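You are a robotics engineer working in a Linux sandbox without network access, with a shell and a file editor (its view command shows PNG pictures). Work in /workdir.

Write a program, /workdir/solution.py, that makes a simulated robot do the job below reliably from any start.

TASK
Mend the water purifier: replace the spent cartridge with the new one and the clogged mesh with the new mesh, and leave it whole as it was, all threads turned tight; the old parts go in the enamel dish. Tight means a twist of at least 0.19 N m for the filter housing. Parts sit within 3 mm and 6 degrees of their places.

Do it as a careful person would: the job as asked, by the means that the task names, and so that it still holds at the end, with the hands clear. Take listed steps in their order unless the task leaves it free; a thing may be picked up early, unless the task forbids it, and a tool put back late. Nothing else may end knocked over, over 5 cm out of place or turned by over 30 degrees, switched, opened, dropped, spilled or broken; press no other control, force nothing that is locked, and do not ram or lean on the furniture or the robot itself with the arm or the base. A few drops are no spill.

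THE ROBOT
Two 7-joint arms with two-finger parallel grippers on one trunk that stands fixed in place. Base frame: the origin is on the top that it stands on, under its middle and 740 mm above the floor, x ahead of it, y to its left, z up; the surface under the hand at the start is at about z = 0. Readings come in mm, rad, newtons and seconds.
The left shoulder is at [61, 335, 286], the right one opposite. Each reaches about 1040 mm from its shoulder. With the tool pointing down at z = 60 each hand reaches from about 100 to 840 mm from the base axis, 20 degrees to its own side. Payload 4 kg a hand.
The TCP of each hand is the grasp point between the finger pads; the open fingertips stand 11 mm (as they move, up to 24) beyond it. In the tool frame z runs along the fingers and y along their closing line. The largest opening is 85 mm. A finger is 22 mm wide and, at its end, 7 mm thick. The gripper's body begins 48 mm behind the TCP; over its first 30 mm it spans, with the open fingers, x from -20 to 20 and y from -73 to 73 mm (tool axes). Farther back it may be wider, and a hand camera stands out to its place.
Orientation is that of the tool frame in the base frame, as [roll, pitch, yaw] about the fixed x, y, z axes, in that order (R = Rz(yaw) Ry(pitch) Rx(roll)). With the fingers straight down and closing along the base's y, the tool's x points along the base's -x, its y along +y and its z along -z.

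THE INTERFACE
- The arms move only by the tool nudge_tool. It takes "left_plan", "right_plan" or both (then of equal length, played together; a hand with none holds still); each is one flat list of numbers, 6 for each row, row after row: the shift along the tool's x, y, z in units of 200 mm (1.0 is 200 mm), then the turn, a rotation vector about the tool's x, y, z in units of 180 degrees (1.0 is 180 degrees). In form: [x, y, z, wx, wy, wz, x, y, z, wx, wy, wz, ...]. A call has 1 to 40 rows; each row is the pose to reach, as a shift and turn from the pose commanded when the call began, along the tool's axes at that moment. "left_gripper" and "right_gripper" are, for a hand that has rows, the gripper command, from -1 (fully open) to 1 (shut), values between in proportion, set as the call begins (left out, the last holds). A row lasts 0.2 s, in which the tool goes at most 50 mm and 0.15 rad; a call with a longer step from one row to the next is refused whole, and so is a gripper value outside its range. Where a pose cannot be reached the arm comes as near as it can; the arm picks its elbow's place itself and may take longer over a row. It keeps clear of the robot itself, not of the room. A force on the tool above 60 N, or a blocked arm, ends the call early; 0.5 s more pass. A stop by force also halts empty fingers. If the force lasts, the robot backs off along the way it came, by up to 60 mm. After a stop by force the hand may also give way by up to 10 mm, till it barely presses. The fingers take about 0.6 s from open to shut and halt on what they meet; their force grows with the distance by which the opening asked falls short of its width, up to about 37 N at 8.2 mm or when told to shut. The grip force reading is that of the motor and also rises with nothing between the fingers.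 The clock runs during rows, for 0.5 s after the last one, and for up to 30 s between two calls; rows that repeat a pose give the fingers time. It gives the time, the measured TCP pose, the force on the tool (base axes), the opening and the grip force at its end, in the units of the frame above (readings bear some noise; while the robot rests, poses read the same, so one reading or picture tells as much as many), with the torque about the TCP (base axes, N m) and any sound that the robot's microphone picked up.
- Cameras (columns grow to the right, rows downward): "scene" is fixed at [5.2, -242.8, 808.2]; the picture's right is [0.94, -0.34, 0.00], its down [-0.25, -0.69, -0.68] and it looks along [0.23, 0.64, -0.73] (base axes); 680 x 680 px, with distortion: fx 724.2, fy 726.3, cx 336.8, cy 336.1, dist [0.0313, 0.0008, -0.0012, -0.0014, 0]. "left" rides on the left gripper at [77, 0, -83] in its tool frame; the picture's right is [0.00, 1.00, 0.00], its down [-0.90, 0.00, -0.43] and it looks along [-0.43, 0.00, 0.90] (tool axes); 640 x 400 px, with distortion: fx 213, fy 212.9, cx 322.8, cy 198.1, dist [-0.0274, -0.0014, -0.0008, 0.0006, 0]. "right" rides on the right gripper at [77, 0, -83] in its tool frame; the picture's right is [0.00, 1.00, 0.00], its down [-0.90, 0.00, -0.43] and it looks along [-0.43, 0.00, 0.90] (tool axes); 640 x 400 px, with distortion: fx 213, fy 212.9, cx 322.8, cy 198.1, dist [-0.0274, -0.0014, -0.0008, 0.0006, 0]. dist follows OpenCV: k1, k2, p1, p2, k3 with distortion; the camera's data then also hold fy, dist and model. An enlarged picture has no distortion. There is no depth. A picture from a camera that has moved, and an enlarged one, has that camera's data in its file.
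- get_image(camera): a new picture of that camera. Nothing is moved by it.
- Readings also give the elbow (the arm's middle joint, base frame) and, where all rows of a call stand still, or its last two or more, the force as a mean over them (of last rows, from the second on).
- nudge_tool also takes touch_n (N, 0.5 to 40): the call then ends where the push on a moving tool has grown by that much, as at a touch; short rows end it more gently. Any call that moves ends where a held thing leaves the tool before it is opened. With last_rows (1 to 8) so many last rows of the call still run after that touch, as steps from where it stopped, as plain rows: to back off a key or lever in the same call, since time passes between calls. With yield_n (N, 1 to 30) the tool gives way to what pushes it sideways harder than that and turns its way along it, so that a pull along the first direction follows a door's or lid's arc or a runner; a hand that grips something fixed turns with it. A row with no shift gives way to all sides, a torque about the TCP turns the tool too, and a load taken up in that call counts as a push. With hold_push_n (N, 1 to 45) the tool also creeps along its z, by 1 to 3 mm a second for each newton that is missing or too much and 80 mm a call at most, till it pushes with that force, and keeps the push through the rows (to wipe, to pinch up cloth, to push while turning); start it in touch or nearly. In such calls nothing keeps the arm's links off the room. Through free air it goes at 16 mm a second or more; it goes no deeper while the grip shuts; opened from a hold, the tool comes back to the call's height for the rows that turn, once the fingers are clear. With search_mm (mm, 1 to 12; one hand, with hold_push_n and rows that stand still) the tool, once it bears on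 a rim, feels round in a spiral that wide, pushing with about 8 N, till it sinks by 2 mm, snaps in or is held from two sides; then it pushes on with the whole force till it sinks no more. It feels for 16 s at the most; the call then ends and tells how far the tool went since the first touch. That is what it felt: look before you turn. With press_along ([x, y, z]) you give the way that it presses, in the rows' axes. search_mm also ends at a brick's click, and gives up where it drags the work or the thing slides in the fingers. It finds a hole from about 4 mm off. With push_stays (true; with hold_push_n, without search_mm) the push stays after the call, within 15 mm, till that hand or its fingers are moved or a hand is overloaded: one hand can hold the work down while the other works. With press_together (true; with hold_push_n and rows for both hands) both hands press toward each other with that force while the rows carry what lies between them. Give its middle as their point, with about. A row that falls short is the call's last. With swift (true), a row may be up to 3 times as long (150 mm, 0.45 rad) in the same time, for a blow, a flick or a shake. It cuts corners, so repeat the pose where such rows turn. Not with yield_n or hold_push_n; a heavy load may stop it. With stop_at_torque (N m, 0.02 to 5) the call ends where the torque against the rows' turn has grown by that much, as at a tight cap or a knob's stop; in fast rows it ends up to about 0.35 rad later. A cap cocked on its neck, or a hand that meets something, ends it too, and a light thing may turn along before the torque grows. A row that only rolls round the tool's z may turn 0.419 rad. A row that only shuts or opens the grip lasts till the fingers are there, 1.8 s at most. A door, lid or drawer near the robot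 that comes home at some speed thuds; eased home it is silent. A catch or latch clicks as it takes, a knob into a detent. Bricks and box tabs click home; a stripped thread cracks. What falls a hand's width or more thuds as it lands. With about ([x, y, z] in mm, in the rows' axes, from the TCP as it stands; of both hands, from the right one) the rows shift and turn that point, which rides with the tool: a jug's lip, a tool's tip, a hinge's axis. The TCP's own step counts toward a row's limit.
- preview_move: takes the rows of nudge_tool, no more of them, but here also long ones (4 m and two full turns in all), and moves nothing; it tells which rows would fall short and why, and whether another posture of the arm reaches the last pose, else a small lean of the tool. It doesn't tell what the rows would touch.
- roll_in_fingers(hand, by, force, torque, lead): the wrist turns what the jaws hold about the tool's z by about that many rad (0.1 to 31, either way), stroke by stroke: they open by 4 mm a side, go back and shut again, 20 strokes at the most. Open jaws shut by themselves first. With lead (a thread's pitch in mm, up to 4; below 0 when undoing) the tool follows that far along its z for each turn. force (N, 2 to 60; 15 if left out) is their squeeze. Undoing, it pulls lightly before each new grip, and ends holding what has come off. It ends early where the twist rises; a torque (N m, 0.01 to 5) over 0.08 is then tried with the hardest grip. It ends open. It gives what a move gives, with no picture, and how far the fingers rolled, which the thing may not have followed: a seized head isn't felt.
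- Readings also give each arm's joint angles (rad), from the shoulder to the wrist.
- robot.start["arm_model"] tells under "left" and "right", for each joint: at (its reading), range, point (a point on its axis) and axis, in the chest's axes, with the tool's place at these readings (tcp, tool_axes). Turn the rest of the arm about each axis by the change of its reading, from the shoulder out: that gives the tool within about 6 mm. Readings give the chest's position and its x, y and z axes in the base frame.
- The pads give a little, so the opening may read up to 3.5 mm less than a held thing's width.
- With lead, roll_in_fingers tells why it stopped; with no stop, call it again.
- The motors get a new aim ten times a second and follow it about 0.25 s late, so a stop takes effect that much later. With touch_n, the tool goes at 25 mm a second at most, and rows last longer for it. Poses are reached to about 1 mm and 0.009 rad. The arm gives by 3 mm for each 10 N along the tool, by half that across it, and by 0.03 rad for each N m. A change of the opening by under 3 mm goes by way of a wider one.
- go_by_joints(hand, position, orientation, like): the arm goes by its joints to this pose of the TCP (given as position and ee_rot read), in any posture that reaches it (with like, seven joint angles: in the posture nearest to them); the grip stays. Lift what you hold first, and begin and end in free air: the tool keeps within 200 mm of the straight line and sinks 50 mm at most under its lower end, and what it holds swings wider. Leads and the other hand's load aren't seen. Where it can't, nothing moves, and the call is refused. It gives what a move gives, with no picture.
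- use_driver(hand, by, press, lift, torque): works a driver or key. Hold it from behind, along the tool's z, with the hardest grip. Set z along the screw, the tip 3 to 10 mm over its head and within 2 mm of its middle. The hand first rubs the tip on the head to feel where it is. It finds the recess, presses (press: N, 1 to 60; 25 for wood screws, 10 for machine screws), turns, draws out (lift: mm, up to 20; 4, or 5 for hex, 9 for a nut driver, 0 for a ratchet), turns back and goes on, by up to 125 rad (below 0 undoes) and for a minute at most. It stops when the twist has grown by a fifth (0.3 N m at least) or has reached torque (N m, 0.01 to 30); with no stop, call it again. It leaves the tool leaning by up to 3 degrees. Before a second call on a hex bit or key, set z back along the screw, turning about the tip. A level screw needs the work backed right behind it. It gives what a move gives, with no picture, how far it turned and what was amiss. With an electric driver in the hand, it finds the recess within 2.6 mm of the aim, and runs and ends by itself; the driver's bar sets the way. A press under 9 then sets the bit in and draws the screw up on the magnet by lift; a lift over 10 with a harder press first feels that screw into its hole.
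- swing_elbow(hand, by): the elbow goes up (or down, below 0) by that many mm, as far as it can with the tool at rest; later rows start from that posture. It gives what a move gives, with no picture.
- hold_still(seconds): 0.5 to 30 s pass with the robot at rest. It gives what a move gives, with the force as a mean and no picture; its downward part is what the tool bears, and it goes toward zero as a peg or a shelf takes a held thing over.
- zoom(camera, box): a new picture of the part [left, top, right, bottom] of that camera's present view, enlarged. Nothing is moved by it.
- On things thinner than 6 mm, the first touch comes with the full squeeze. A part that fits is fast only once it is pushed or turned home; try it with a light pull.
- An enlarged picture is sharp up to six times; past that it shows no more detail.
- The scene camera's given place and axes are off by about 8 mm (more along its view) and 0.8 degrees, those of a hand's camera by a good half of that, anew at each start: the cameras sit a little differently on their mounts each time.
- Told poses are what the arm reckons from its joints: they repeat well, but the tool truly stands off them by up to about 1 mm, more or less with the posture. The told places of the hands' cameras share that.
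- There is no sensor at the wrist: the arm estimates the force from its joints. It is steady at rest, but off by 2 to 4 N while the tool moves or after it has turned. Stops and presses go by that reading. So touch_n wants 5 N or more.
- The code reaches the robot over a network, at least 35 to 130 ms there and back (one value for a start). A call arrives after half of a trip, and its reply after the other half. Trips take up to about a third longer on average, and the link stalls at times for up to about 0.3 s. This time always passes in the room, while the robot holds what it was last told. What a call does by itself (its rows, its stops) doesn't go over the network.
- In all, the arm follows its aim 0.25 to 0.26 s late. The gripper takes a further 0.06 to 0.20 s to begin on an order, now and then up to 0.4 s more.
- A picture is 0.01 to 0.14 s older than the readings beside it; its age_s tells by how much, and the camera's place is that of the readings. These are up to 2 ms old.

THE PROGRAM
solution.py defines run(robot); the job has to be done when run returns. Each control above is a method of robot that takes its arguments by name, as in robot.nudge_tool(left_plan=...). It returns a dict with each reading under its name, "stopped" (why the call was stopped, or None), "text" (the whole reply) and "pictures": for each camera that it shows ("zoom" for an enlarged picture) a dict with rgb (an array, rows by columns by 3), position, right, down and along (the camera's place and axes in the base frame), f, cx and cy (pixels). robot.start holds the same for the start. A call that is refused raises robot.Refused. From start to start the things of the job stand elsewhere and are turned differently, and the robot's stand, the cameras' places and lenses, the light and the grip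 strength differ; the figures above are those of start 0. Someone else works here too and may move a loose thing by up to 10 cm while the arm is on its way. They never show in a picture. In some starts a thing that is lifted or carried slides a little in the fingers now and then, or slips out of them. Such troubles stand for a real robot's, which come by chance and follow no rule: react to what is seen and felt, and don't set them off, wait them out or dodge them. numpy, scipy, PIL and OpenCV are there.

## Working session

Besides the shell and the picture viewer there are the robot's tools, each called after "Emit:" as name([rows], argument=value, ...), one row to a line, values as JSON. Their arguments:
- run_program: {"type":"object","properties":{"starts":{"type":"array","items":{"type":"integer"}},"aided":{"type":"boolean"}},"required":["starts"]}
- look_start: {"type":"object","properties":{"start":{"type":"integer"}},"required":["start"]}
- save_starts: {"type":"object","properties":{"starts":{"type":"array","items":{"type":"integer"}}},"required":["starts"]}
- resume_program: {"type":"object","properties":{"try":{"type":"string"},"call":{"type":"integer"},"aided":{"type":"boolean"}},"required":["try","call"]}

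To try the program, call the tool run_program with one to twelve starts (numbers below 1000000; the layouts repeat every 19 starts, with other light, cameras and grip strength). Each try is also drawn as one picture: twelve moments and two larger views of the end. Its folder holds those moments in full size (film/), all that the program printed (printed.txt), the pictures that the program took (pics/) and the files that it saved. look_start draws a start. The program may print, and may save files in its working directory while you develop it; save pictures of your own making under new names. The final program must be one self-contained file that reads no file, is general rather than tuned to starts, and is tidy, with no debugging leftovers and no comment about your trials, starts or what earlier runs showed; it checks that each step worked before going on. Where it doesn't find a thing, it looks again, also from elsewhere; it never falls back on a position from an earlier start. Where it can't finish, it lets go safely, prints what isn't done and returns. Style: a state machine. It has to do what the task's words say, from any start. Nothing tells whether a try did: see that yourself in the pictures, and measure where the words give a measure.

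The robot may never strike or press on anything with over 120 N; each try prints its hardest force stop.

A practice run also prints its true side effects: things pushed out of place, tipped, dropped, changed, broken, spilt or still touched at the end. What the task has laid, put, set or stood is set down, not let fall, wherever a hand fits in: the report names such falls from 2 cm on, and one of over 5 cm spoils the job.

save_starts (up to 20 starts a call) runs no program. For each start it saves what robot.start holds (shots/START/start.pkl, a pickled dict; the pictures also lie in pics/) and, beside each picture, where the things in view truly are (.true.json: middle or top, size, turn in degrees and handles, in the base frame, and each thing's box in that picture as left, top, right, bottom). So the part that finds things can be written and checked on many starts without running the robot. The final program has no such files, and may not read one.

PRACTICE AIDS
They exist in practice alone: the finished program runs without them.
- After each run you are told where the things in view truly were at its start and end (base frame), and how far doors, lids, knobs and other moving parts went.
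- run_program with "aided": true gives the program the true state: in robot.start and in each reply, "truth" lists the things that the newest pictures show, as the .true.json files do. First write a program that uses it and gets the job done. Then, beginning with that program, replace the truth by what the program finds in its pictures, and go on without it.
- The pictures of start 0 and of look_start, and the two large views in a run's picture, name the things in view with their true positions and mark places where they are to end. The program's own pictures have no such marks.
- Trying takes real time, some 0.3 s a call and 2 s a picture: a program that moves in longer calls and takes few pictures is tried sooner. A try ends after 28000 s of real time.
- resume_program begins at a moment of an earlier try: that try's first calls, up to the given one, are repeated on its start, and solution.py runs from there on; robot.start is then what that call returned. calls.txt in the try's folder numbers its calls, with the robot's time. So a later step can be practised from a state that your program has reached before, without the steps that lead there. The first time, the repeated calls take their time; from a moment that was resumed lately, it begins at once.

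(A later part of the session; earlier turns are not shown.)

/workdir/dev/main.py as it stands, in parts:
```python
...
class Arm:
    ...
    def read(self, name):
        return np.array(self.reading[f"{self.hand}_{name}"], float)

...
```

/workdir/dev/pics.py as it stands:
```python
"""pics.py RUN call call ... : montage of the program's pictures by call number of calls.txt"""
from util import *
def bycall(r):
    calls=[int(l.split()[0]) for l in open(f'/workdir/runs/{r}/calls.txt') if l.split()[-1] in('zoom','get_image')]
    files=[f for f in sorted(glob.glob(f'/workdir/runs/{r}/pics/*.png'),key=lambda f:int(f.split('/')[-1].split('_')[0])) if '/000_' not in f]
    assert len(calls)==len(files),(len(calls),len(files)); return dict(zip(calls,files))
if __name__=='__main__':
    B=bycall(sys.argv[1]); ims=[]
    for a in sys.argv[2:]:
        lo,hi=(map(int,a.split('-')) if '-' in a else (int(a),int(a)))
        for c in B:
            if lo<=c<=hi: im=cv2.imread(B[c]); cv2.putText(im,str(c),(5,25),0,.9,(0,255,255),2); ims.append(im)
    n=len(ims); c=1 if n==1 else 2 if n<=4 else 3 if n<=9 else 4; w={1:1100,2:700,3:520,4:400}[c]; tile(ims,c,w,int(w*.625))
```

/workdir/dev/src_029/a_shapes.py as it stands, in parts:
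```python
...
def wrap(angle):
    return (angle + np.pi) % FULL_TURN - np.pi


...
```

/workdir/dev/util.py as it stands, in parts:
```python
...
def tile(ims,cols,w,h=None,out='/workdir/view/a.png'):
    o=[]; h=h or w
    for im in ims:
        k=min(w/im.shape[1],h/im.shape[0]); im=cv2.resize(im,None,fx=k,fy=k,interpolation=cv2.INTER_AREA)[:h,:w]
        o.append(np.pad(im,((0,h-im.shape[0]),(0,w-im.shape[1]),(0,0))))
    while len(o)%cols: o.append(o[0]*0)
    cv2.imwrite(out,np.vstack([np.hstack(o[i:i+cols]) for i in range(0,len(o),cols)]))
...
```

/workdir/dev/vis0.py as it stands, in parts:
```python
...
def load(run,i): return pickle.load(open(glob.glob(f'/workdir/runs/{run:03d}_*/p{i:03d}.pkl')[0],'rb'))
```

Emit:
run_program(starts=[212,213,214,215,216,217,218,219,220,221,222,223])

```text
start 212: the program ran to its end; ended at 764 s after 467 calls; force stops 0; side effects: none; picture: runs/029_start212/film.png
truly, at the start (base frame, mm): purifier foot middle [248.0, 184.0, 56.0], turned -120.0 degrees; cartridge middle [102.0, -180.0, 51.0], turned 10.0 degrees; mesh middle [308.0, 47.0, 40.0], turned 33.0 degrees; filter housing middle [257.0, 202.0, 92.0], turned -120.0 degrees; enamel dish top [460.0, 293.0, 4.0], turned -138.0 degrees; water purifier leaflet middle [462.0, -61.0, 133.0], turned -143.0 degrees; blue tray middle [167.0, -23.0, 6.0], turned -135.0 degrees; enamel dish middle [460.0, 293.0, 15.0], turned -138.0 degrees
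truly, at the end (base frame, mm): purifier foot middle [248.0, 185.0, 56.0], turned -122.0 degrees; mesh middle [258.0, 203.0, 70.0], turned 20.0 degrees; filter housing middle [258.0, 202.0, 92.0], turned -166.0 degrees; spent cartridge middle [489.0, 319.0, 55.0], turned 71.0 degrees; clogged mesh middle [430.0, 265.0, 44.0], turned 94.0 degrees; enamel dish top [460.0, 293.0, 4.0], turned -138.0 degrees; water purifier leaflet middle [462.0, -61.0, 133.0], turned -143.0 degrees; blue tray middle [167.0, -23.0, 6.0], turned -135.0 degrees
The housing took a twist of 0.56 N m.
The purifier is mended.

start 213: the program ran to its end; ended at 720 s after 455 calls; force stops 0; side effects: none; picture: runs/029_start213/film.png
truly, at the start (base frame, mm): purifier foot middle [206.0, 38.0, 56.0], turned -87.0 degrees; cartridge middle [368.0, 83.0, 51.0], turned -53.0 degrees; mesh middle [286.0, -190.0, 44.0], turned 97.0 degrees; filter housing middle [203.0, 58.0, 92.0], turned -87.0 degrees; enamel dish top [272.0, 255.0, 4.0], turned -76.0 degrees; water purifier leaflet middle [539.0, 41.0, 133.0], turned -83.0 degrees; blue tray middle [260.0, -179.0, 6.0], turned -70.0 degrees
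truly, at the end (base frame, mm): purifier foot middle [205.0, 38.0, 56.0], turned -87.0 degrees; cartridge middle [203.0, 58.0, 81.0], turned -42.0 degrees; filter housing middle [202.0, 58.0, 92.0], turned -131.0 degrees; spent cartridge middle [282.0, 218.0, 55.0], turned -75.0 degrees; clogged mesh middle [261.0, 295.0, 44.0], turned -75.0 degrees; enamel dish top [272.0, 255.0, 4.0], turned -76.0 degrees; blue tray middle [260.0, -179.0, 6.0], turned -70.0 degrees; water purifier leaflet middle [539.0, 41.0, 133.0], turned -83.0 degrees
truly, parts that move: gift box front wall turns from 90 (shut) to 0 (open) degrees: 0 at the start, 0 to 0 on the way, 0 at the end; gift box right front ear turns from 90 (shut) to 0 (open) degrees: -0 at the start, -0 to -0 on the way, -0 at the end; gift box left front ear turns from 90 (shut) to 0 (open) degrees: -0 at the start, -0 to -0 on the way, -0 at the end
The housing took a twist of 0.48 N m.
The purifier is mended.

start 214: the program ran to its end; ended at 807 s after 472 calls; force stops 0; side effects: none; picture: runs/029_start214/film.png
truly, at the start (base frame, mm): purifier foot middle [157.0, 110.0, 56.0], turned -94.0 degrees; cartridge middle [132.0, -164.0, 51.0], turned 8.0 degrees; mesh middle [283.0, 38.0, 40.0], turned 26.0 degrees; filter housing middle [157.0, 130.0, 92.0], turned -94.0 degrees; enamel dish top [209.0, 345.0, 4.0], turned -88.0 degrees; water purifier leaflet middle [504.0, 113.0, 133.0], turned -93.0 degrees; blue tray middle [221.0, -129.0, 6.0], turned -76.0 degrees
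truly, at the end (base frame, mm): purifier foot middle [155.0, 111.0, 56.0], turned -97.0 degrees; mesh middle [156.0, 131.0, 70.0], turned 47.0 degrees; filter housing middle [156.0, 131.0, 92.0], turned -112.0 degrees; spent cartridge middle [208.0, 386.0, 55.0], turned -94.0 degrees; clogged mesh middle [211.0, 304.0, 44.0], turned -72.0 degrees; enamel dish top [209.0, 345.0, 4.0], turned -88.0 degrees; blue tray middle [221.0, -129.0, 6.0], turned -76.0 degrees; water purifier leaflet middle [504.0, 113.0, 133.0], turned -93.0 degrees
The housing took a twist of 0.59 N m.
The purifier is mended.

start 215: the program ran to its end; ended at 833 s after 478 calls; force stops 0; side effects: none; picture: runs/029_start215/film.png
truly, at the start (base frame, mm): purifier foot middle [189.0, 61.0, 56.0], turned -93.0 degrees; cartridge middle [136.0, -166.0, 51.0], turned 172.0 degrees; mesh middle [140.0, -89.0, 40.0], turned -155.0 degrees; filter housing middle [189.0, 81.0, 92.0], turned -93.0 degrees; enamel dish top [302.0, 271.0, 4.0], turned -76.0 degrees; water purifier leaflet middle [531.0, 43.0, 133.0], turned -88.0 degrees; blue tray middle [320.0, -156.0, 6.0], turned -97.0 degrees; enamel dish middle [302.0, 271.0, 15.0], turned -76.0 degrees
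truly, at the end (base frame, mm): purifier foot middle [190.0, 63.0, 56.0], turned -93.0 degrees; filter housing middle [190.0, 83.0, 92.0], turned -141.0 degrees; spent cartridge middle [293.0, 309.0, 55.0], turned 126.0 degrees; clogged mesh middle [311.0, 231.0, 44.0], turned -82.0 degrees; enamel dish top [302.0, 272.0, 4.0], turned -76.0 degrees; blue tray middle [320.0, -156.0, 6.0], turned -97.0 degrees; water purifier leaflet middle [531.0, 43.0, 133.0], turned -88.0 degrees
FETCH: stopped in row 15 (right hand): the held thing left the tool; the commanded pose is now the measured one
The housing took a twist of 0.54 N m.
The purifier is mended.

start 216: the program ran to its end; ended at 758 s after 458 calls; force stops 0; side effects: none; picture: runs/029_start216/film.png
truly, at the start (base frame, mm): purifier foot middle [138.0, 141.0, 56.0], turned -98.0 degrees; cartridge middle [308.0, 79.0, 51.0], turned 160.0 degrees; mesh middle [286.0, 179.0, 40.0], turned -32.0 degrees; filter housing middle [139.0, 161.0, 92.0], turned -98.0 degrees; enamel dish top [271.0, 379.0, 4.0], turned -90.0 degrees; water purifier leaflet middle [543.0, 150.0, 133.0], turned -90.0 degrees; enamel dish middle [271.0, 379.0, 15.0], turned -90.0 degrees; blue tray middle [255.0, -70.0, 6.0], turned -82.0 degrees
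truly, at the end (base frame, mm): purifier foot middle [138.0, 144.0, 56.0], turned -100.0 degrees; cartridge middle [140.0, 164.0, 81.0], turned -179.0 degrees; mesh middle [140.0, 164.0, 70.0], turned -22.0 degrees; filter housing middle [140.0, 164.0, 92.0], turned -144.0 degrees; spent cartridge middle [270.0, 418.0, 55.0], turned 150.0 degrees; clogged mesh middle [269.0, 338.0, 44.0], turned 36.0 degrees; enamel dish top [271.0, 379.0, 4.0], turned -90.0 degrees; blue tray middle [255.0, -70.0, 6.0], turned -82.0 degrees
The housing took a twist of 0.80 N m.
The purifier is mended.

start 217: the program ran to its end; ended at 749 s after 457 calls; force stops 0; side effects: none; picture: runs/029_start217/film.png
truly, at the start (base frame, mm): purifier foot middle [222.0, 56.0, 56.0], turned -80.0 degrees; cartridge middle [276.0, -168.0, 55.0], turned 52.0 degrees; mesh middle [148.0, -117.0, 40.0], turned -74.0 degrees; filter housing middle [217.0, 76.0, 92.0], turned -80.0 degrees; enamel dish top [286.0, 292.0, 4.0], turned -88.0 degrees; water purifier leaflet middle [515.0, 64.0, 133.0], turned -95.0 degrees; enamel dish middle [286.0, 292.0, 15.0], turned -88.0 degrees; blue tray middle [307.0, -152.0, 6.0], turned -89.0 degrees
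truly, at the end (base frame, mm): purifier foot middle [223.0, 61.0, 56.0], turned -79.0 degrees; cartridge middle [218.0, 80.0, 81.0], turned 85.0 degrees; mesh middle [218.0, 80.0, 70.0], turned -40.0 degrees; filter housing middle [218.0, 80.0, 92.0], turned -123.0 degrees; spent cartridge middle [285.0, 330.0, 55.0], turned 146.0 degrees; clogged mesh middle [288.0, 250.0, 44.0], turned -90.0 degrees; enamel dish top [286.0, 292.0, 4.0], turned -88.0 degrees; blue tray middle [307.0, -152.0, 6.0], turned -89.0 degrees; water purifier leaflet middle [515.0, 64.0, 133.0], turned -95.0 degrees
The housing took a twist of 0.68 N m.
The purifier is mended.

start 218: the program ran to its end; ended at 758 s after 471 calls; force stops 0; side effects: none; picture: runs/029_start218/film.png
truly, at the start (base frame, mm): purifier foot middle [189.0, 105.0, 56.0], turned -150.0 degrees; cartridge middle [261.0, -32.0, 51.0], turned 90.0 degrees; mesh middle [112.0, -169.0, 44.0], turned -171.0 degrees; filter housing middle [205.0, 116.0, 92.0], turned -150.0 degrees; enamel dish top [415.0, 215.0, 4.0], turned -154.0 degrees; water purifier leaflet middle [431.0, -95.0, 133.0], turned -137.0 degrees; enamel dish middle [415.0, 215.0, 15.0], turned -154.0 degrees
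truly, at the end (base frame, mm): purifier foot middle [186.0, 106.0, 56.0], turned -154.0 degrees; cartridge middle [204.0, 117.0, 81.0], turned 96.0 degrees; filter housing middle [204.0, 116.0, 92.0], turned 161.0 degrees; spent cartridge middle [450.0, 232.0, 55.0], turned -34.0 degrees; clogged mesh middle [378.0, 199.0, 44.0], turned -161.0 degrees; enamel dish top [415.0, 215.0, 4.0], turned -154.0 degrees; water purifier leaflet middle [431.0, -95.0, 133.0], turned -137.0 degrees; blue tray middle [84.0, -131.0, 6.0], turned -121.0 degrees
The housing took a twist of 0.52 N m.
The purifier is mended.

start 219: the program ran to its end; ended at 755 s after 471 calls; force stops 0; side effects: none; picture: runs/029_start219/film.png
truly, at the start (base frame, mm): purifier foot middle [202.0, 118.0, 56.0], turned -89.0 degrees; cartridge middle [153.0, -277.0, 51.0], turned 119.0 degrees; mesh middle [227.0, -92.0, 44.0], turned 115.0 degrees; filter housing middle [201.0, 138.0, 92.0], turned -89.0 degrees; enamel dish top [281.0, 336.0, 4.0], turned -93.0 degrees; water purifier leaflet middle [503.0, 81.0, 133.0], turned -95.0 degrees; enamel dish middle [281.0, 336.0, 15.0], turned -93.0 degrees; blue tray middle [235.0, -100.0, 6.0], turned -87.0 degrees
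truly, at the end (base frame, mm): purifier foot middle [201.0, 118.0, 56.0], turned -91.0 degrees; filter housing middle [200.0, 138.0, 92.0], turned -88.0 degrees; spent cartridge middle [282.0, 377.0, 55.0], turned -100.0 degrees; clogged mesh middle [280.0, 297.0, 44.0], turned -123.0 degrees; enamel dish top [281.0, 336.0, 4.0], turned -93.0 degrees; blue tray middle [235.0, -100.0, 6.0], turned -87.0 degrees; water purifier leaflet middle [503.0, 81.0, 133.0], turned -95.0 degrees
The housing took a twist of 0.43 N m.
The purifier is mended.

start 220: the program ran to its end; ended at 827 s after 478 calls; force stops 0; side effects: none; picture: runs/029_start220/film.png
truly, at the start (base frame, mm): purifier foot middle [307.0, 116.0, 56.0], turned -118.0 degrees; cartridge middle [232.0, -70.0, 55.0], turned -71.0 degrees; mesh middle [142.0, -52.0, 44.0], turned 137.0 degrees; filter housing middle [315.0, 135.0, 92.0], turned -118.0 degrees; enamel dish top [452.0, 299.0, 4.0], turned -131.0 degrees; water purifier leaflet middle [450.0, -72.0, 133.0], turned -137.0 degrees; enamel dish middle [452.0, 299.0, 15.0], turned -131.0 degrees; blue tray middle [179.0, -53.0, 6.0], turned -138.0 degrees
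truly, at the end (base frame, mm): purifier foot middle [309.0, 119.0, 56.0], turned -118.0 degrees; cartridge middle [317.0, 137.0, 81.0], turned -48.0 degrees; mesh middle [317.0, 138.0, 70.0], turned 139.0 degrees; filter housing middle [317.0, 138.0, 92.0], turned -167.0 degrees; spent cartridge middle [478.0, 329.0, 55.0], turned 73.0 degrees; clogged mesh middle [426.0, 267.0, 44.0], turned 109.0 degrees; enamel dish top [452.0, 299.0, 4.0], turned -131.0 degrees; water purifier leaflet middle [450.0, -72.0, 133.0], turned -137.0 degrees; blue tray middle [179.0, -53.0, 6.0], turned -138.0 degrees
FETCH: things have been moved
The housing took a twist of 0.63 N m.
The purifier is mended.

start 221: the program ran to its end; ended at 740 s after 454 calls; force stops 0; side effects: none; picture: runs/029_start221/film.png
truly, at the start (base frame, mm): purifier foot middle [244.0, 47.0, 56.0], turned -151.0 degrees; cartridge middle [60.0, -129.0, 55.0], turned -128.0 degrees; mesh middle [20.0, -231.0, 40.0], turned 26.0 degrees; filter housing middle [261.0, 58.0, 92.0], turned -151.0 degrees; enamel dish top [390.0, 229.0, 4.0], turned -140.0 degrees; water purifier leaflet middle [422.0, -115.0, 133.0], turned -139.0 degrees; enamel dish middle [390.0, 229.0, 15.0], turned -140.0 degrees
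truly, at the end (base frame, mm): purifier foot middle [244.0, 48.0, 56.0], turned -153.0 degrees; filter housing middle [261.0, 59.0, 92.0], turned 169.0 degrees; spent cartridge middle [419.0, 254.0, 55.0], turned -24.0 degrees; clogged mesh middle [360.0, 203.0, 44.0], turned -162.0 degrees; enamel dish top [390.0, 229.0, 4.0], turned -140.0 degrees; water purifier leaflet middle [422.0, -115.0, 133.0], turned -139.0 degrees; blue tray middle [99.0, -106.0, 6.0], turned -135.0 degrees
The housing took a twist of 0.57 N m.
The purifier is mended.

start 222: the program ran to its end; ended at 797 s after 475 calls; force stops 0; side effects: none; picture: runs/029_start222/film.png
truly, at the start (base frame, mm): purifier foot middle [266.0, 154.0, 56.0], turned -127.0 degrees; cartridge middle [229.0, -62.0, 55.0], turned -118.0 degrees; mesh middle [74.0, -174.0, 40.0], turned -153.0 degrees; filter housing middle [276.0, 171.0, 92.0], turned -127.0 degrees; enamel dish top [482.0, 272.0, 4.0], turned -145.0 degrees; water purifier leaflet middle [479.0, -66.0, 133.0], turned -141.0 degrees; enamel dish middle [482.0, 272.0, 15.0], turned -145.0 degrees; blue tray middle [180.0, -50.0, 6.0], turned -139.0 degrees
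truly, at the end (base frame, mm): purifier foot middle [267.0, 156.0, 56.0], turned -127.0 degrees; cartridge middle [278.0, 173.0, 81.0], turned -106.0 degrees; filter housing middle [278.0, 173.0, 92.0], turned -168.0 degrees; spent cartridge middle [514.0, 294.0, 55.0], turned 53.0 degrees; clogged mesh middle [450.0, 249.0, 44.0], turned 87.0 degrees; enamel dish top [482.0, 272.0, 4.0], turned -145.0 degrees; water purifier leaflet middle [479.0, -66.0, 133.0], turned -141.0 degrees; blue tray middle [180.0, -50.0, 6.0], turned -139.0 degrees
The housing took a twist of 0.39 N m.
The purifier is mended.

start 223: the program ran to its end; ended at 755 s after 449 calls; force stops 0; side effects: none; picture: runs/029_start223/film.png
truly, at the start (base frame, mm): purifier foot middle [224.0, 43.0, 56.0], turned -85.0 degrees; cartridge middle [180.0, -298.0, 51.0], turned -86.0 degrees; mesh middle [226.0, -198.0, 40.0], turned 69.0 degrees; filter housing middle [220.0, 63.0, 92.0], turned -85.0 degrees; enamel dish top [306.0, 275.0, 4.0], turned -86.0 degrees; enamel dish middle [306.0, 275.0, 15.0], turned -86.0 degrees; water purifier leaflet middle [545.0, 55.0, 133.0], turned -87.0 degrees; blue tray middle [321.0, -170.0, 6.0], turned -77.0 degrees
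truly, at the end (base frame, mm): purifier foot middle [223.0, 43.0, 56.0], turned -86.0 degrees; cartridge middle [220.0, 63.0, 81.0], turned -8.0 degrees; mesh middle [221.0, 64.0, 70.0], turned 102.0 degrees; filter housing middle [220.0, 63.0, 92.0], turned -127.0 degrees; spent cartridge middle [303.0, 314.0, 55.0], turned 141.0 degrees; clogged mesh middle [308.0, 235.0, 44.0], turned -85.0 degrees; enamel dish top [306.0, 275.0, 4.0], turned -86.0 degrees; blue tray middle [321.0, -170.0, 6.0], turned -77.0 degrees; water purifier leaflet middle [545.0, 55.0, 133.0], turned -87.0 degrees
The housing took a twist of 0.56 N m.
The purifier is mended.
```

```bash
cd /workdir/dev; cat > chk.py <<'E'
"""chk.py NNN: the stack before the housing goes on, and the housing's turn while it was carried"""
from pics import *
import json
ims=[]
for r in sorted(glob.glob(f'/workdir/runs/{sys.argv[1]}_*')):
    B=bycall(r.split('/')[-1]); C=sorted(B); J={c:json.load(open(B[c].replace('.png','.json'))) for c in C}
    H=lambda i:np.arctan2(J[C[i]]['right'][0],-J[C[i]]['right'][1])
    gaps=[i for i in range(len(C)-1) if C[i+1]-C[i]>35]; a,b=gaps[0],gaps[-1]
    off=wrap(H(a+7)-H(a+2)); on=wrap(H(b-4)-H(b-10))
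    print(r[-3:],len(gaps),'carried turn',np.degrees(wrap(off+on)).round())
    im=cv2.imread(B[C[b-7]]); cv2.putText(im,r[-3:],(5,30),0,1.1,(0,255,255),2); ims.append(im)
    ims.append(cv2.imread(B[C[b-13]]))
tile(ims,4,440,275)
E
python chk.py 029
```

```text
212 2 carried turn -65.0
213 2 carried turn -65.0
214 2 carried turn -40.0
215 2 carried turn -68.0
216 2 carried turn -65.0
217 2 carried turn -65.0
218 2 carried turn -68.0
219 2 carried turn -35.0
220 2 carried turn -68.0
221 2 carried turn -59.0
222 2 carried turn -62.0
223 2 carried turn -63.0
```

View /workdir/view/a.png

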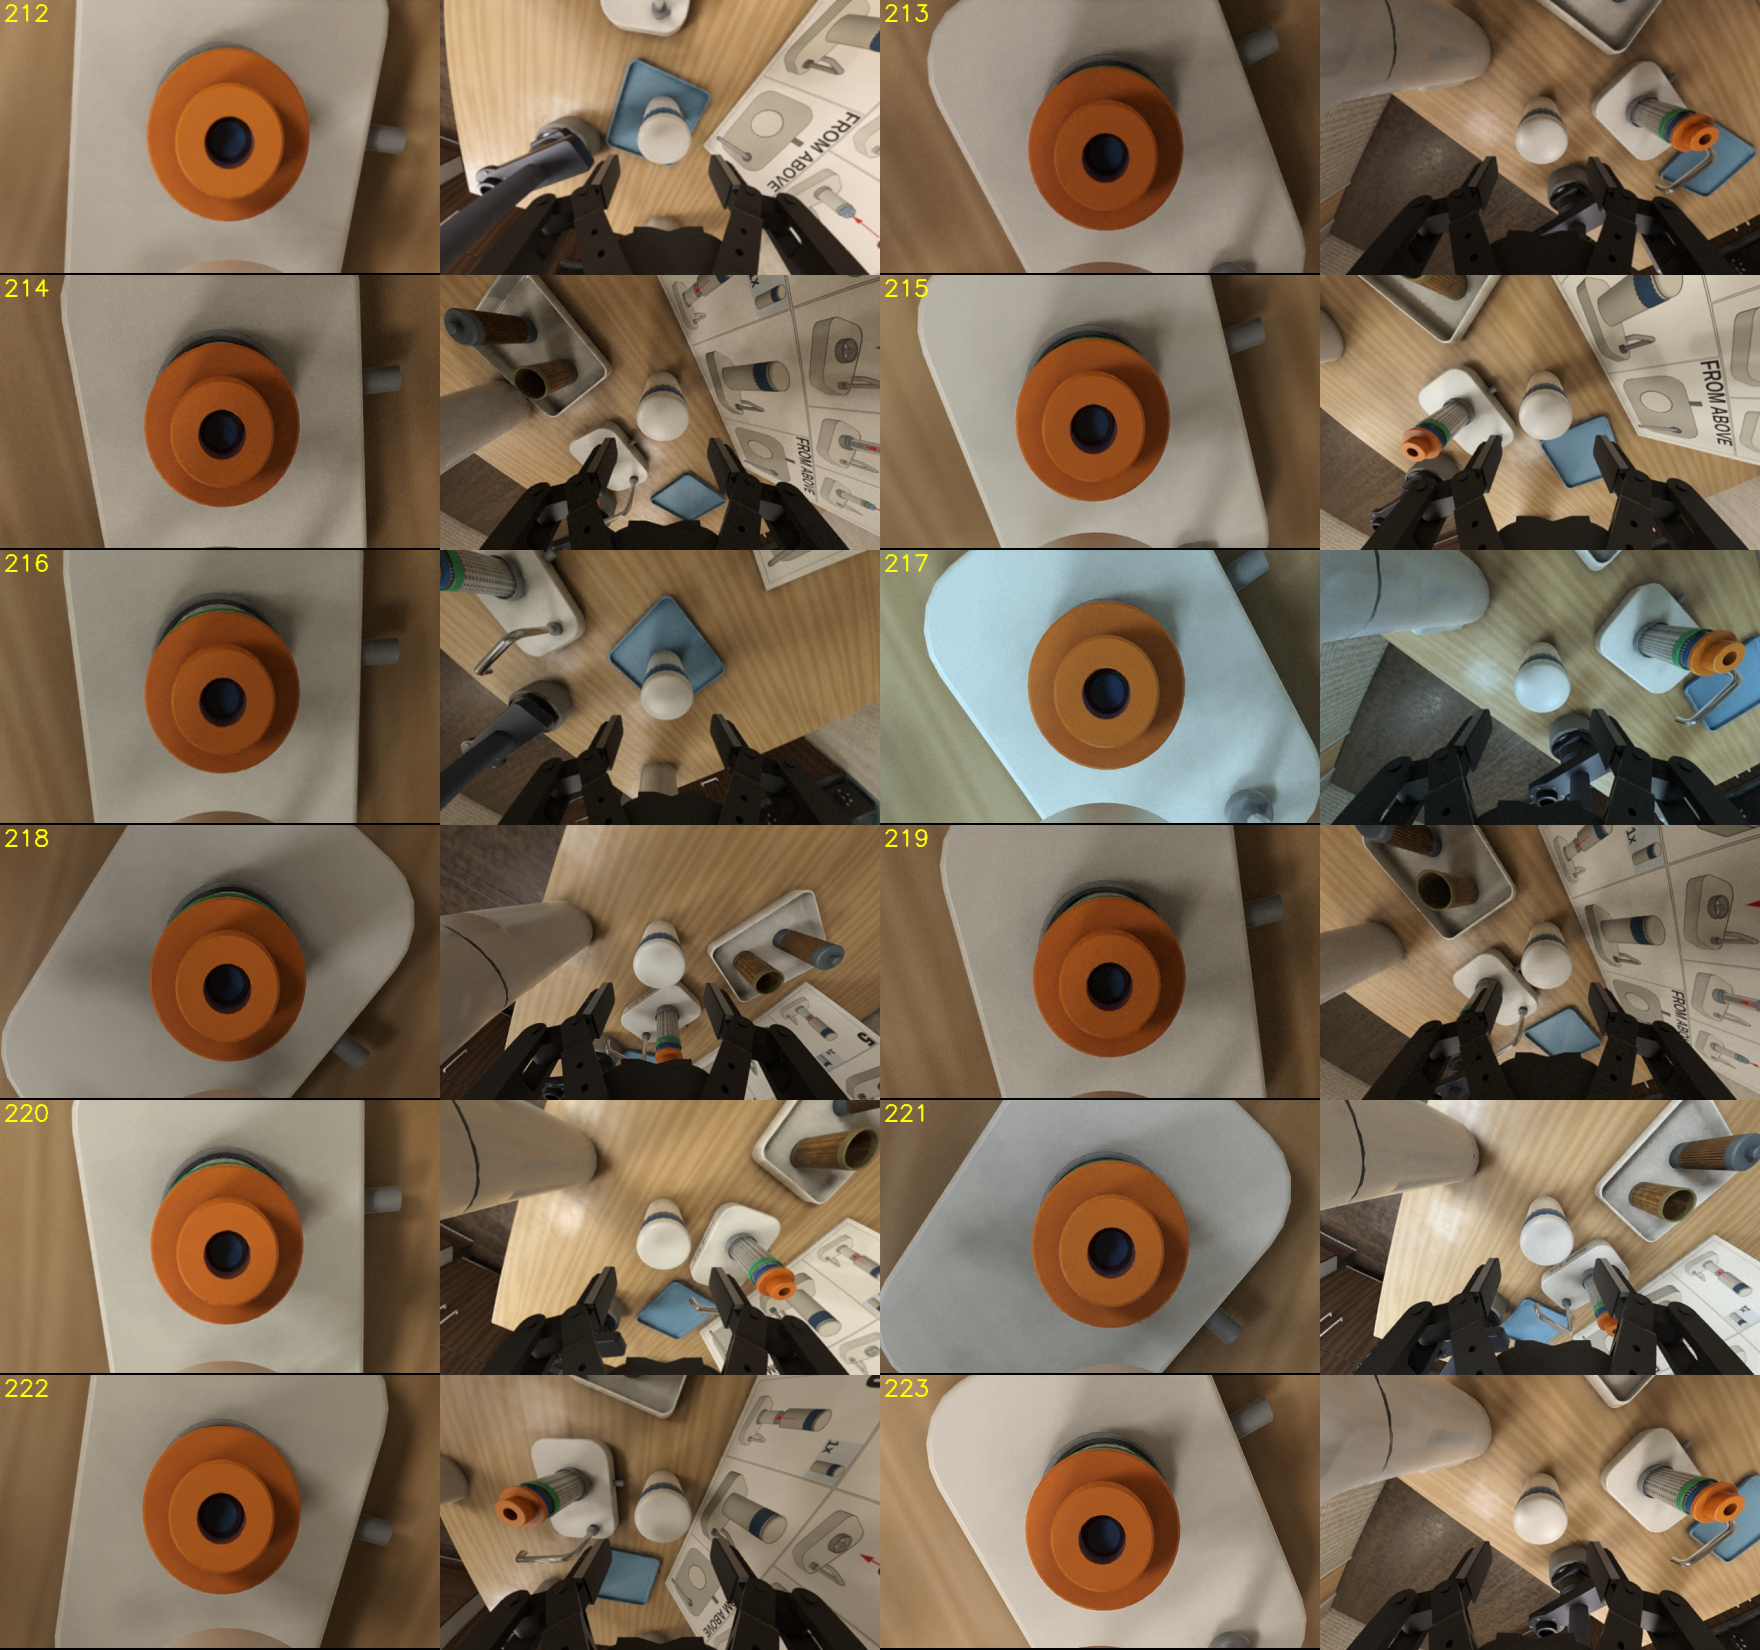

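```bash
cd /workdir && cmp solution.py dev/main.py && echo same && python3 -c "import ast;ast.parse(open('solution.py').read());print('parses')" && wc -l solution.py && grep -nE "open\(|truth|imwrite|\.save\(|pickle" solution.py; ls -d */ | head -40; find . -path '*029*' -name printed.txt | head -20
```

```text
same
parses
1919 solution.py
dev/
pics/
runs/
shots/
start0/
view/
./runs/029_start218/printed.txt
./runs/029_start220/printed.txt
./runs/029_start222/printed.txt
./runs/029_start221/printed.txt
./runs/029_start214/printed.txt
./runs/029_start217/printed.txt
./runs/029_start216/printed.txt
./runs/029_start223/printed.txt
./runs/029_start219/printed.txt
./runs/029_start213/printed.txt
./runs/029_start215/printed.txt
./runs/029_start212/printed.txt
```

```bash
cd /workdir && for f in $(find . -path '*029*' -name printed.txt | grep -E '215|220'); do echo "== $f"; cat $f | cut -c1-220 | head -60; ls $(dirname $f); done
```

```text
== ./runs/029_start220/printed.txt
FETCH: things have been moved
The housing took a twist of 0.63 N m.
The purifier is mended.
calls.txt
film
film.png
pics
printed.txt
solution.py
== ./runs/029_start215/printed.txt
FETCH: stopped in row 15 (right hand): the held thing left the tool; the commanded pose is now the measured one
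The housing took a twist of 0.54 N m.
The purifier is mended.
calls.txt
film
film.png
pics
printed.txt
solution.py
```

```bash
cd /workdir && cmp solution.py runs/029_start215/solution.py && echo same; cut -c1-170 runs/029_start215/calls.txt | head -220; ls runs/029_start215/pics | tr '\n' ' '
```

```text
same
1 1.4 s nudge_tool
2 2.6 s nudge_tool
3 10.8 s go_by_joints
4 18.3 s go_by_joints
5 18.4 s preview_move
6 19.7 s nudge_tool
7 19.8 s get_image
8 19.9 s preview_move
9 23.7 s nudge_tool
10 23.9 s get_image
11 24.0 s preview_move
12 27.0 s nudge_tool
13 27.1 s get_image
14 27.2 s preview_move
15 30.5 s nudge_tool
16 32.7 s go_by_joints
17 32.8 s get_image
18 33.0 s preview_move
19 37.8 s nudge_tool
20 40.0 s go_by_joints
21 40.1 s get_image
22 40.2 s preview_move
23 42.2 s nudge_tool
24 42.4 s get_image
25 72.5 s preview_move
26 74.8 s nudge_tool
27 74.9 s zoom
28 75.0 s preview_move
29 77.1 s nudge_tool
30 77.2 s zoom
31 77.3 s preview_move
32 79.3 s nudge_tool
33 79.5 s zoom
34 79.6 s preview_move
35 81.2 s nudge_tool
36 81.3 s zoom
37 81.5 s preview_move
38 83.3 s nudge_tool
39 83.4 s zoom
40 83.5 s preview_move
41 85.8 s nudge_tool
42 85.9 s zoom
43 86.0 s preview_move
44 88.0 s nudge_tool
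45 90.2 s go_by_joints
46 90.3 s zoom
47 90.5 s preview_move
48 92.5 s nudge_tool
49 92.6 s zoom
50 92.7 s preview_move
51 94.8 s nudge_tool
52 94.9 s zoom
53 125.9 s nudge_tool
54 126.0 s preview_move
55 127.3 s nudge_tool
56 127.4 s get_image
57 127.9 s zoom
58 129.3 s nudge_tool
59 131.3 s nudge_tool
60 131.5 s get_image
61 135.2 s nudge_tool
62 136.4 s nudge_tool
63 137.7 s nudge_tool
64 139.4 s nudge_tool
65 140.2 s nudge_tool
66 142.4 s nudge_tool
67 143.9 s nudge_tool
68 144.7 s nudge_tool
69 145.9 s nudge_tool
70 147.2 s nudge_tool
71 148.9 s nudge_tool
72 149.7 s nudge_tool
73 152.0 s nudge_tool
74 153.6 s nudge_tool
75 154.4 s nudge_tool
76 155.7 s nudge_tool
77 156.9 s nudge_tool
78 158.1 s nudge_tool
79 159.8 s nudge_tool
80 160.7 s nudge_tool
81 167.3 s nudge_tool
82 168.9 s nudge_tool
83 175.2 s nudge_tool
84 176.4 s nudge_tool
85 178.1 s nudge_tool
86 178.9 s nudge_tool
87 185.6 s nudge_tool
88 187.6 s nudge_tool
89 193.8 s nudge_tool
90 195.1 s nudge_tool
91 196.3 s nudge_tool
92 197.5 s nudge_tool
93 199.1 s nudge_tool
94 199.9 s nudge_tool
95 206.5 s nudge_tool
96 208.0 s nudge_tool
97 214.2 s nudge_tool
98 215.4 s nudge_tool
99 216.7 s nudge_tool
100 217.9 s nudge_tool
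101 219.7 s nudge_tool
102 220.5 s nudge_tool
103 227.1 s nudge_tool
104 228.6 s nudge_tool
105 234.9 s nudge_tool
106 236.1 s nudge_tool
107 237.9 s nudge_tool
108 238.7 s nudge_tool
109 244.1 s nudge_tool
110 244.9 s nudge_tool
111 246.8 s nudge_tool
112 246.9 s get_image
113 249.8 s nudge_tool
114 249.9 s zoom
115 250.4 s preview_move
116 254.7 s nudge_tool
117 254.8 s zoom
118 258.6 s get_image
119 260.1 s nudge_tool
120 261.8 s nudge_tool
121 269.2 s nudge_tool
122 269.4 s zoom
123 269.6 s get_image
124 271.0 s nudge_tool
125 272.2 s nudge_tool
126 273.5 s nudge_tool
127 275.6 s nudge_tool
128 275.7 s zoom
129 277.2 s nudge_tool
130 278.9 s nudge_tool
131 279.0 s zoom
132 279.7 s preview_move
133 281.3 s nudge_tool
134 283.3 s go_by_joints
135 284.5 s nudge_tool
136 284.6 s get_image
137 285.1 s zoom
138 286.7 s nudge_tool
139 288.7 s nudge_tool
140 288.8 s get_image
141 291.0 s nudge_tool
142 292.2 s nudge_tool
143 293.5 s nudge_tool
144 294.7 s nudge_tool
145 295.9 s nudge_tool
146 297.6 s nudge_tool
147 297.7 s zoom
148 298.1 s preview_move
149 301.1 s nudge_tool
150 301.2 s zoom
151 301.6 s get_image
152 303.3 s nudge_tool
153 304.9 s nudge_tool
154 312.6 s nudge_tool
155 312.7 s zoom
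156 312.9 s get_image
157 314.1 s nudge_tool
158 316.4 s nudge_tool
159 316.6 s zoom
160 317.7 s nudge_tool
161 319.9 s nudge_tool
162 320.0 s zoom
163 320.5 s preview_move
164 322.1 s nudge_tool
165 323.4 s nudge_tool
166 323.5 s get_image
167 324.0 s zoom
168 325.7 s nudge_tool
169 328.7 s nudge_tool
170 328.9 s get_image
171 332.0 s nudge_tool
172 333.2 s nudge_tool
173 334.5 s nudge_tool
174 335.8 s nudge_tool
175 337.4 s nudge_tool
176 340.6 s nudge_tool
177 340.7 s zoom
178 341.2 s preview_move
179 344.1 s nudge_tool
180 344.2 s zoom
181 344.6 s get_image
182 346.0 s nudge_tool
183 347.6 s nudge_tool
184 355.0 s nudge_tool
185 355.2 s zoom
186 355.6 s get_image
187 356.9 s nudge_tool
188 358.2 s nudge_tool
189 359.4 s nudge_tool
190 361.8 s nudge_tool
191 361.9 s zoom
192 363.5 s nudge_tool
193 365.6 s nudge_tool
194 365.7 s zoom
195 366.2 s preview_move
196 368.0 s nudge_tool
197 369.6 s nudge_tool
198 369.7 s get_image
199 370.2 s zoom
200 371.7 s nudge_tool
201 373.7 s nudge_tool
202 373.8 s get_image
203 377.5 s nudge_tool
204 378.7 s nudge_tool
205 379.9 s nudge_tool
206 381.2 s nudge_tool
207 382.9 s nudge_tool
208 386.1 s nudge_tool
209 386.2 s zoom
210 390.3 s preview_move
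211 395.1 s nudge_tool
212 395.2 s zoom
213 395.5 s get_image
214 396.9 s nudge_tool
215 398.2 s nudge_tool
216 405.6 s nudge_tool
217 405.7 s zoom
218 406.1 s get_image
219 407.5 s nudge_tool
220 408.7 s nudge_tool
000_left.json 000_left.png 000_right.json 000_right.png 000_scene.json 000_scene.png 009_right.json 009_right.png 013_right.json 013_right.png 016_right.json 016_right.png 021_right.json 021_right.png 026_right.json 026_right.png 029_right.json 029_right.png 033_zoom.json 033_zoom.png 036_zoom.json 036_zoom.png 040_zoom.json 040_zoom.png 043_zoom.json 043_zoom.png 046_zoom.json 046_zoom.png 050_zoom.json 050_zoom.png 054_zoom.json 054_zoom.png 058_zoom.json 058_zoom.png 061_zoom.json 061_zoom.png 066_right.json 066_right.png 067_zoom.json 067_zoom.png 070_right.json 070_right.png 132_right.json 132_right.png 135_zoom.json 135_zoom.png 138_zoom.json 138_zoom.png 139_right.json 139_right.png 144_zoom.json 144_zoom.png 145_right.json 145_right.png 150_zoom.json 150_zoom.png 153_zoom.json 153_zoom.png 159_right.json 159_right.png 160_zoom.json 160_zoom.png 163_right.json 163_right.png 170_zoom.json 170_zoom.png 174_zoom.json 174_zoom.png 175_right.json 175_right.png 179_zoom.json 179_zoom.png 180_right.json 180_right.png 183_zoom.json 183_zoom.png 187_zoom.json 187_zoom.png 191_right.json 191_right.png 192_zoom.json 192_zoom.png 195_right.json 195_right.png 203_zoom.json 203_zoom.png 206_zoom.json 206_zoom.png 207_right.json 207_right.png 212_zoom.json 212_zoom.png 213_right.json 213_right.png 218_zoom.json 218_zoom.png 221_zoom.json 221_zoom.png 225_right.json 225_right.png 226_zoom.json 226_zoom.png 229_right.json 229_right.png 237_zoom.json 237_zoom.png 241_zoom.json 241_zoom.png 242_right.json 242_right.png 246_zoom.json 246_zoom.png 247_right.json 247_right.png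 252_zoom.json 252_zoom.png 255_zoom.json 255_zoom.png 260_right.json 260_right.png 261_zoom.json 261_zoom.png 264_right.json 264_right.png 269_zoom.json 269_zoom.png 273_zoom.json 273_zoom.png 274_right.json 274_right.png 275_zoom.json 275_zoom.png 279_zoom.json 279_zoom.png 280_right.json 280_right.png 283_zoom.json 283_zoom.png 286_zoom.json 286_zoom.png 290_right.json 290_right.png 291_zoom.json 291_zoom.png 295_right.json 295_right.png 302_zoom.json 302_zoom.png 305_zoom.json 305_zoom.png 306_right.json 306_right.png 307_zoom.json 307_zoom.png 311_zoom.json 311_zoom.png 312_right.json 312_right.png 317_zoom.json 317_zoom.png 320_zoom.json 320_zoom.png 324_right.json 324_right.png 325_zoom.json 325_zoom.png 328_right.json 328_right.png 341_right.json 341_right.png 344_right.json 344_right.png 347_right.json 347_right.png 351_right.json 351_right.png 352_zoom.json 352_zoom.png 356_right.json 356_right.png 363_zoom.json 363_zoom.png 366_zoom.json 366_zoom.png 367_right.json 367_right.png 368_zoom.json 368_zoom.png 372_zoom.json 372_zoom.png 373_right.json 373_right.png 377_zoom.json 377_zoom.png 380_zoom.json 380_zoom.png 384_right.json 384_right.png 385_zoom.json 385_zoom.png 388_right.json 388_right.png 394_zoom.json 394_zoom.png 397_zoom.json 397_zoom.png 398_right.json 398_right.png 399_zoom.json 399_zoom.png 404_zoom.json 404_zoom.png 405_right.json 405_right.png 411_zoom.json 411_zoom.png 414_zoom.json 414_zoom.png 419_right.json 419_right.png 420_zoom.json 420_zoom.png 423_right.json 423_right.png 512_right.json 512_right.png 513_zoom.json 513_zoom.png 518_right.json 518_right.png 
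```

View /workdir/runs/029_start215/film.png

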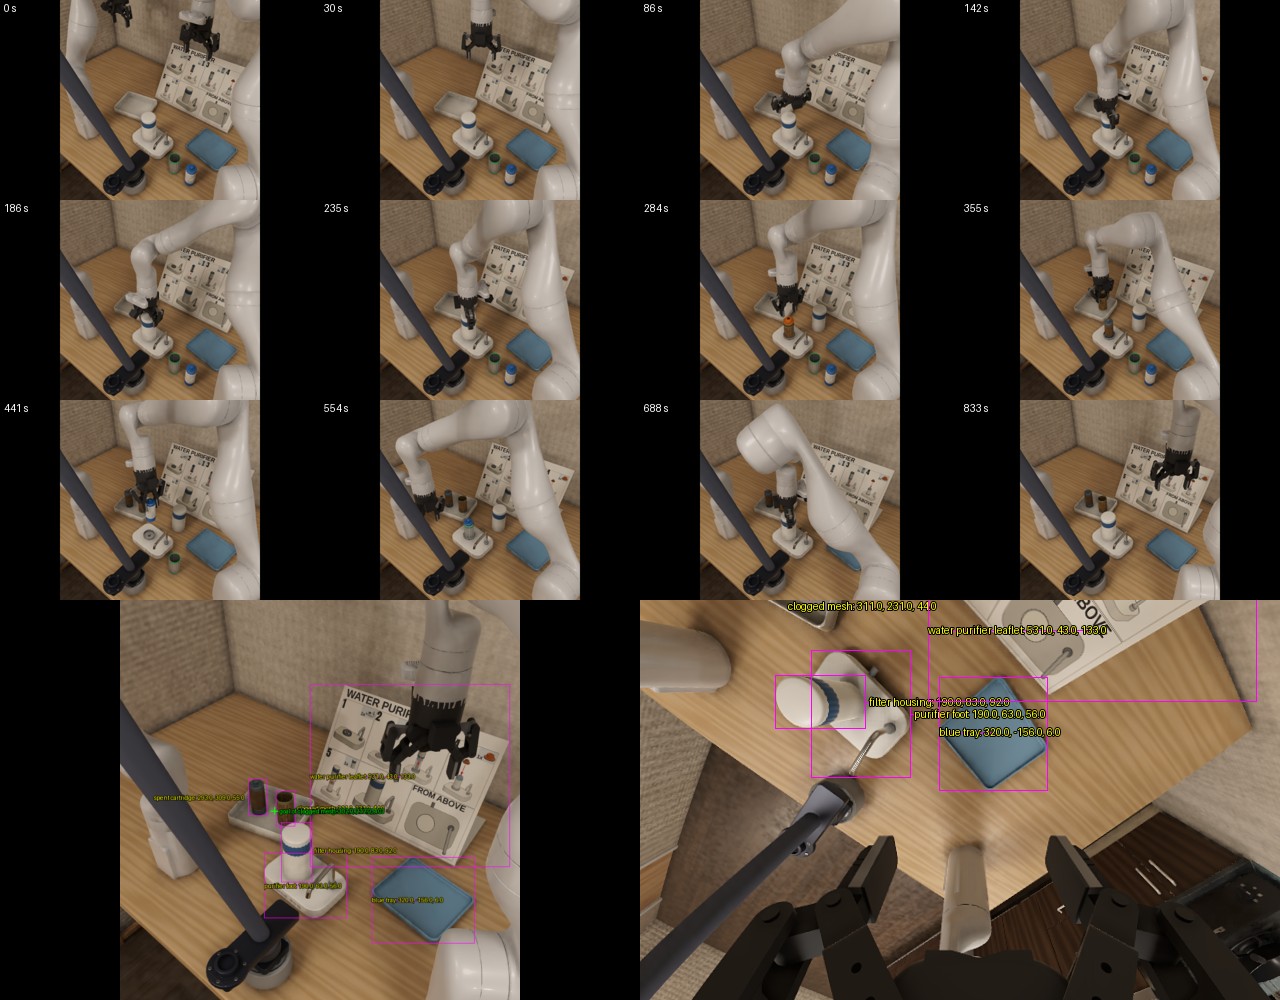

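```bash
cd /workdir && python3 -c "
from PIL import Image, ImageDraw
n=['324_right','325_zoom','328_right','341_right','344_right','347_right','351_right','352_zoom','356_right']
m=Image.new('RGB',(1920,1200))
for i,k in enumerate(n):
    im=Image.open(f'runs/029_start215/pics/{k}.png').convert('RGB'); im.thumbnail((640,400))
    ImageDraw.Draw(im).text((5,5),k,fill=(255,255,0))
    m.paste(im,(i%3*640,i//3*400))
m.save('view/slip215_final.png')
"
```

```text
(no output)
```

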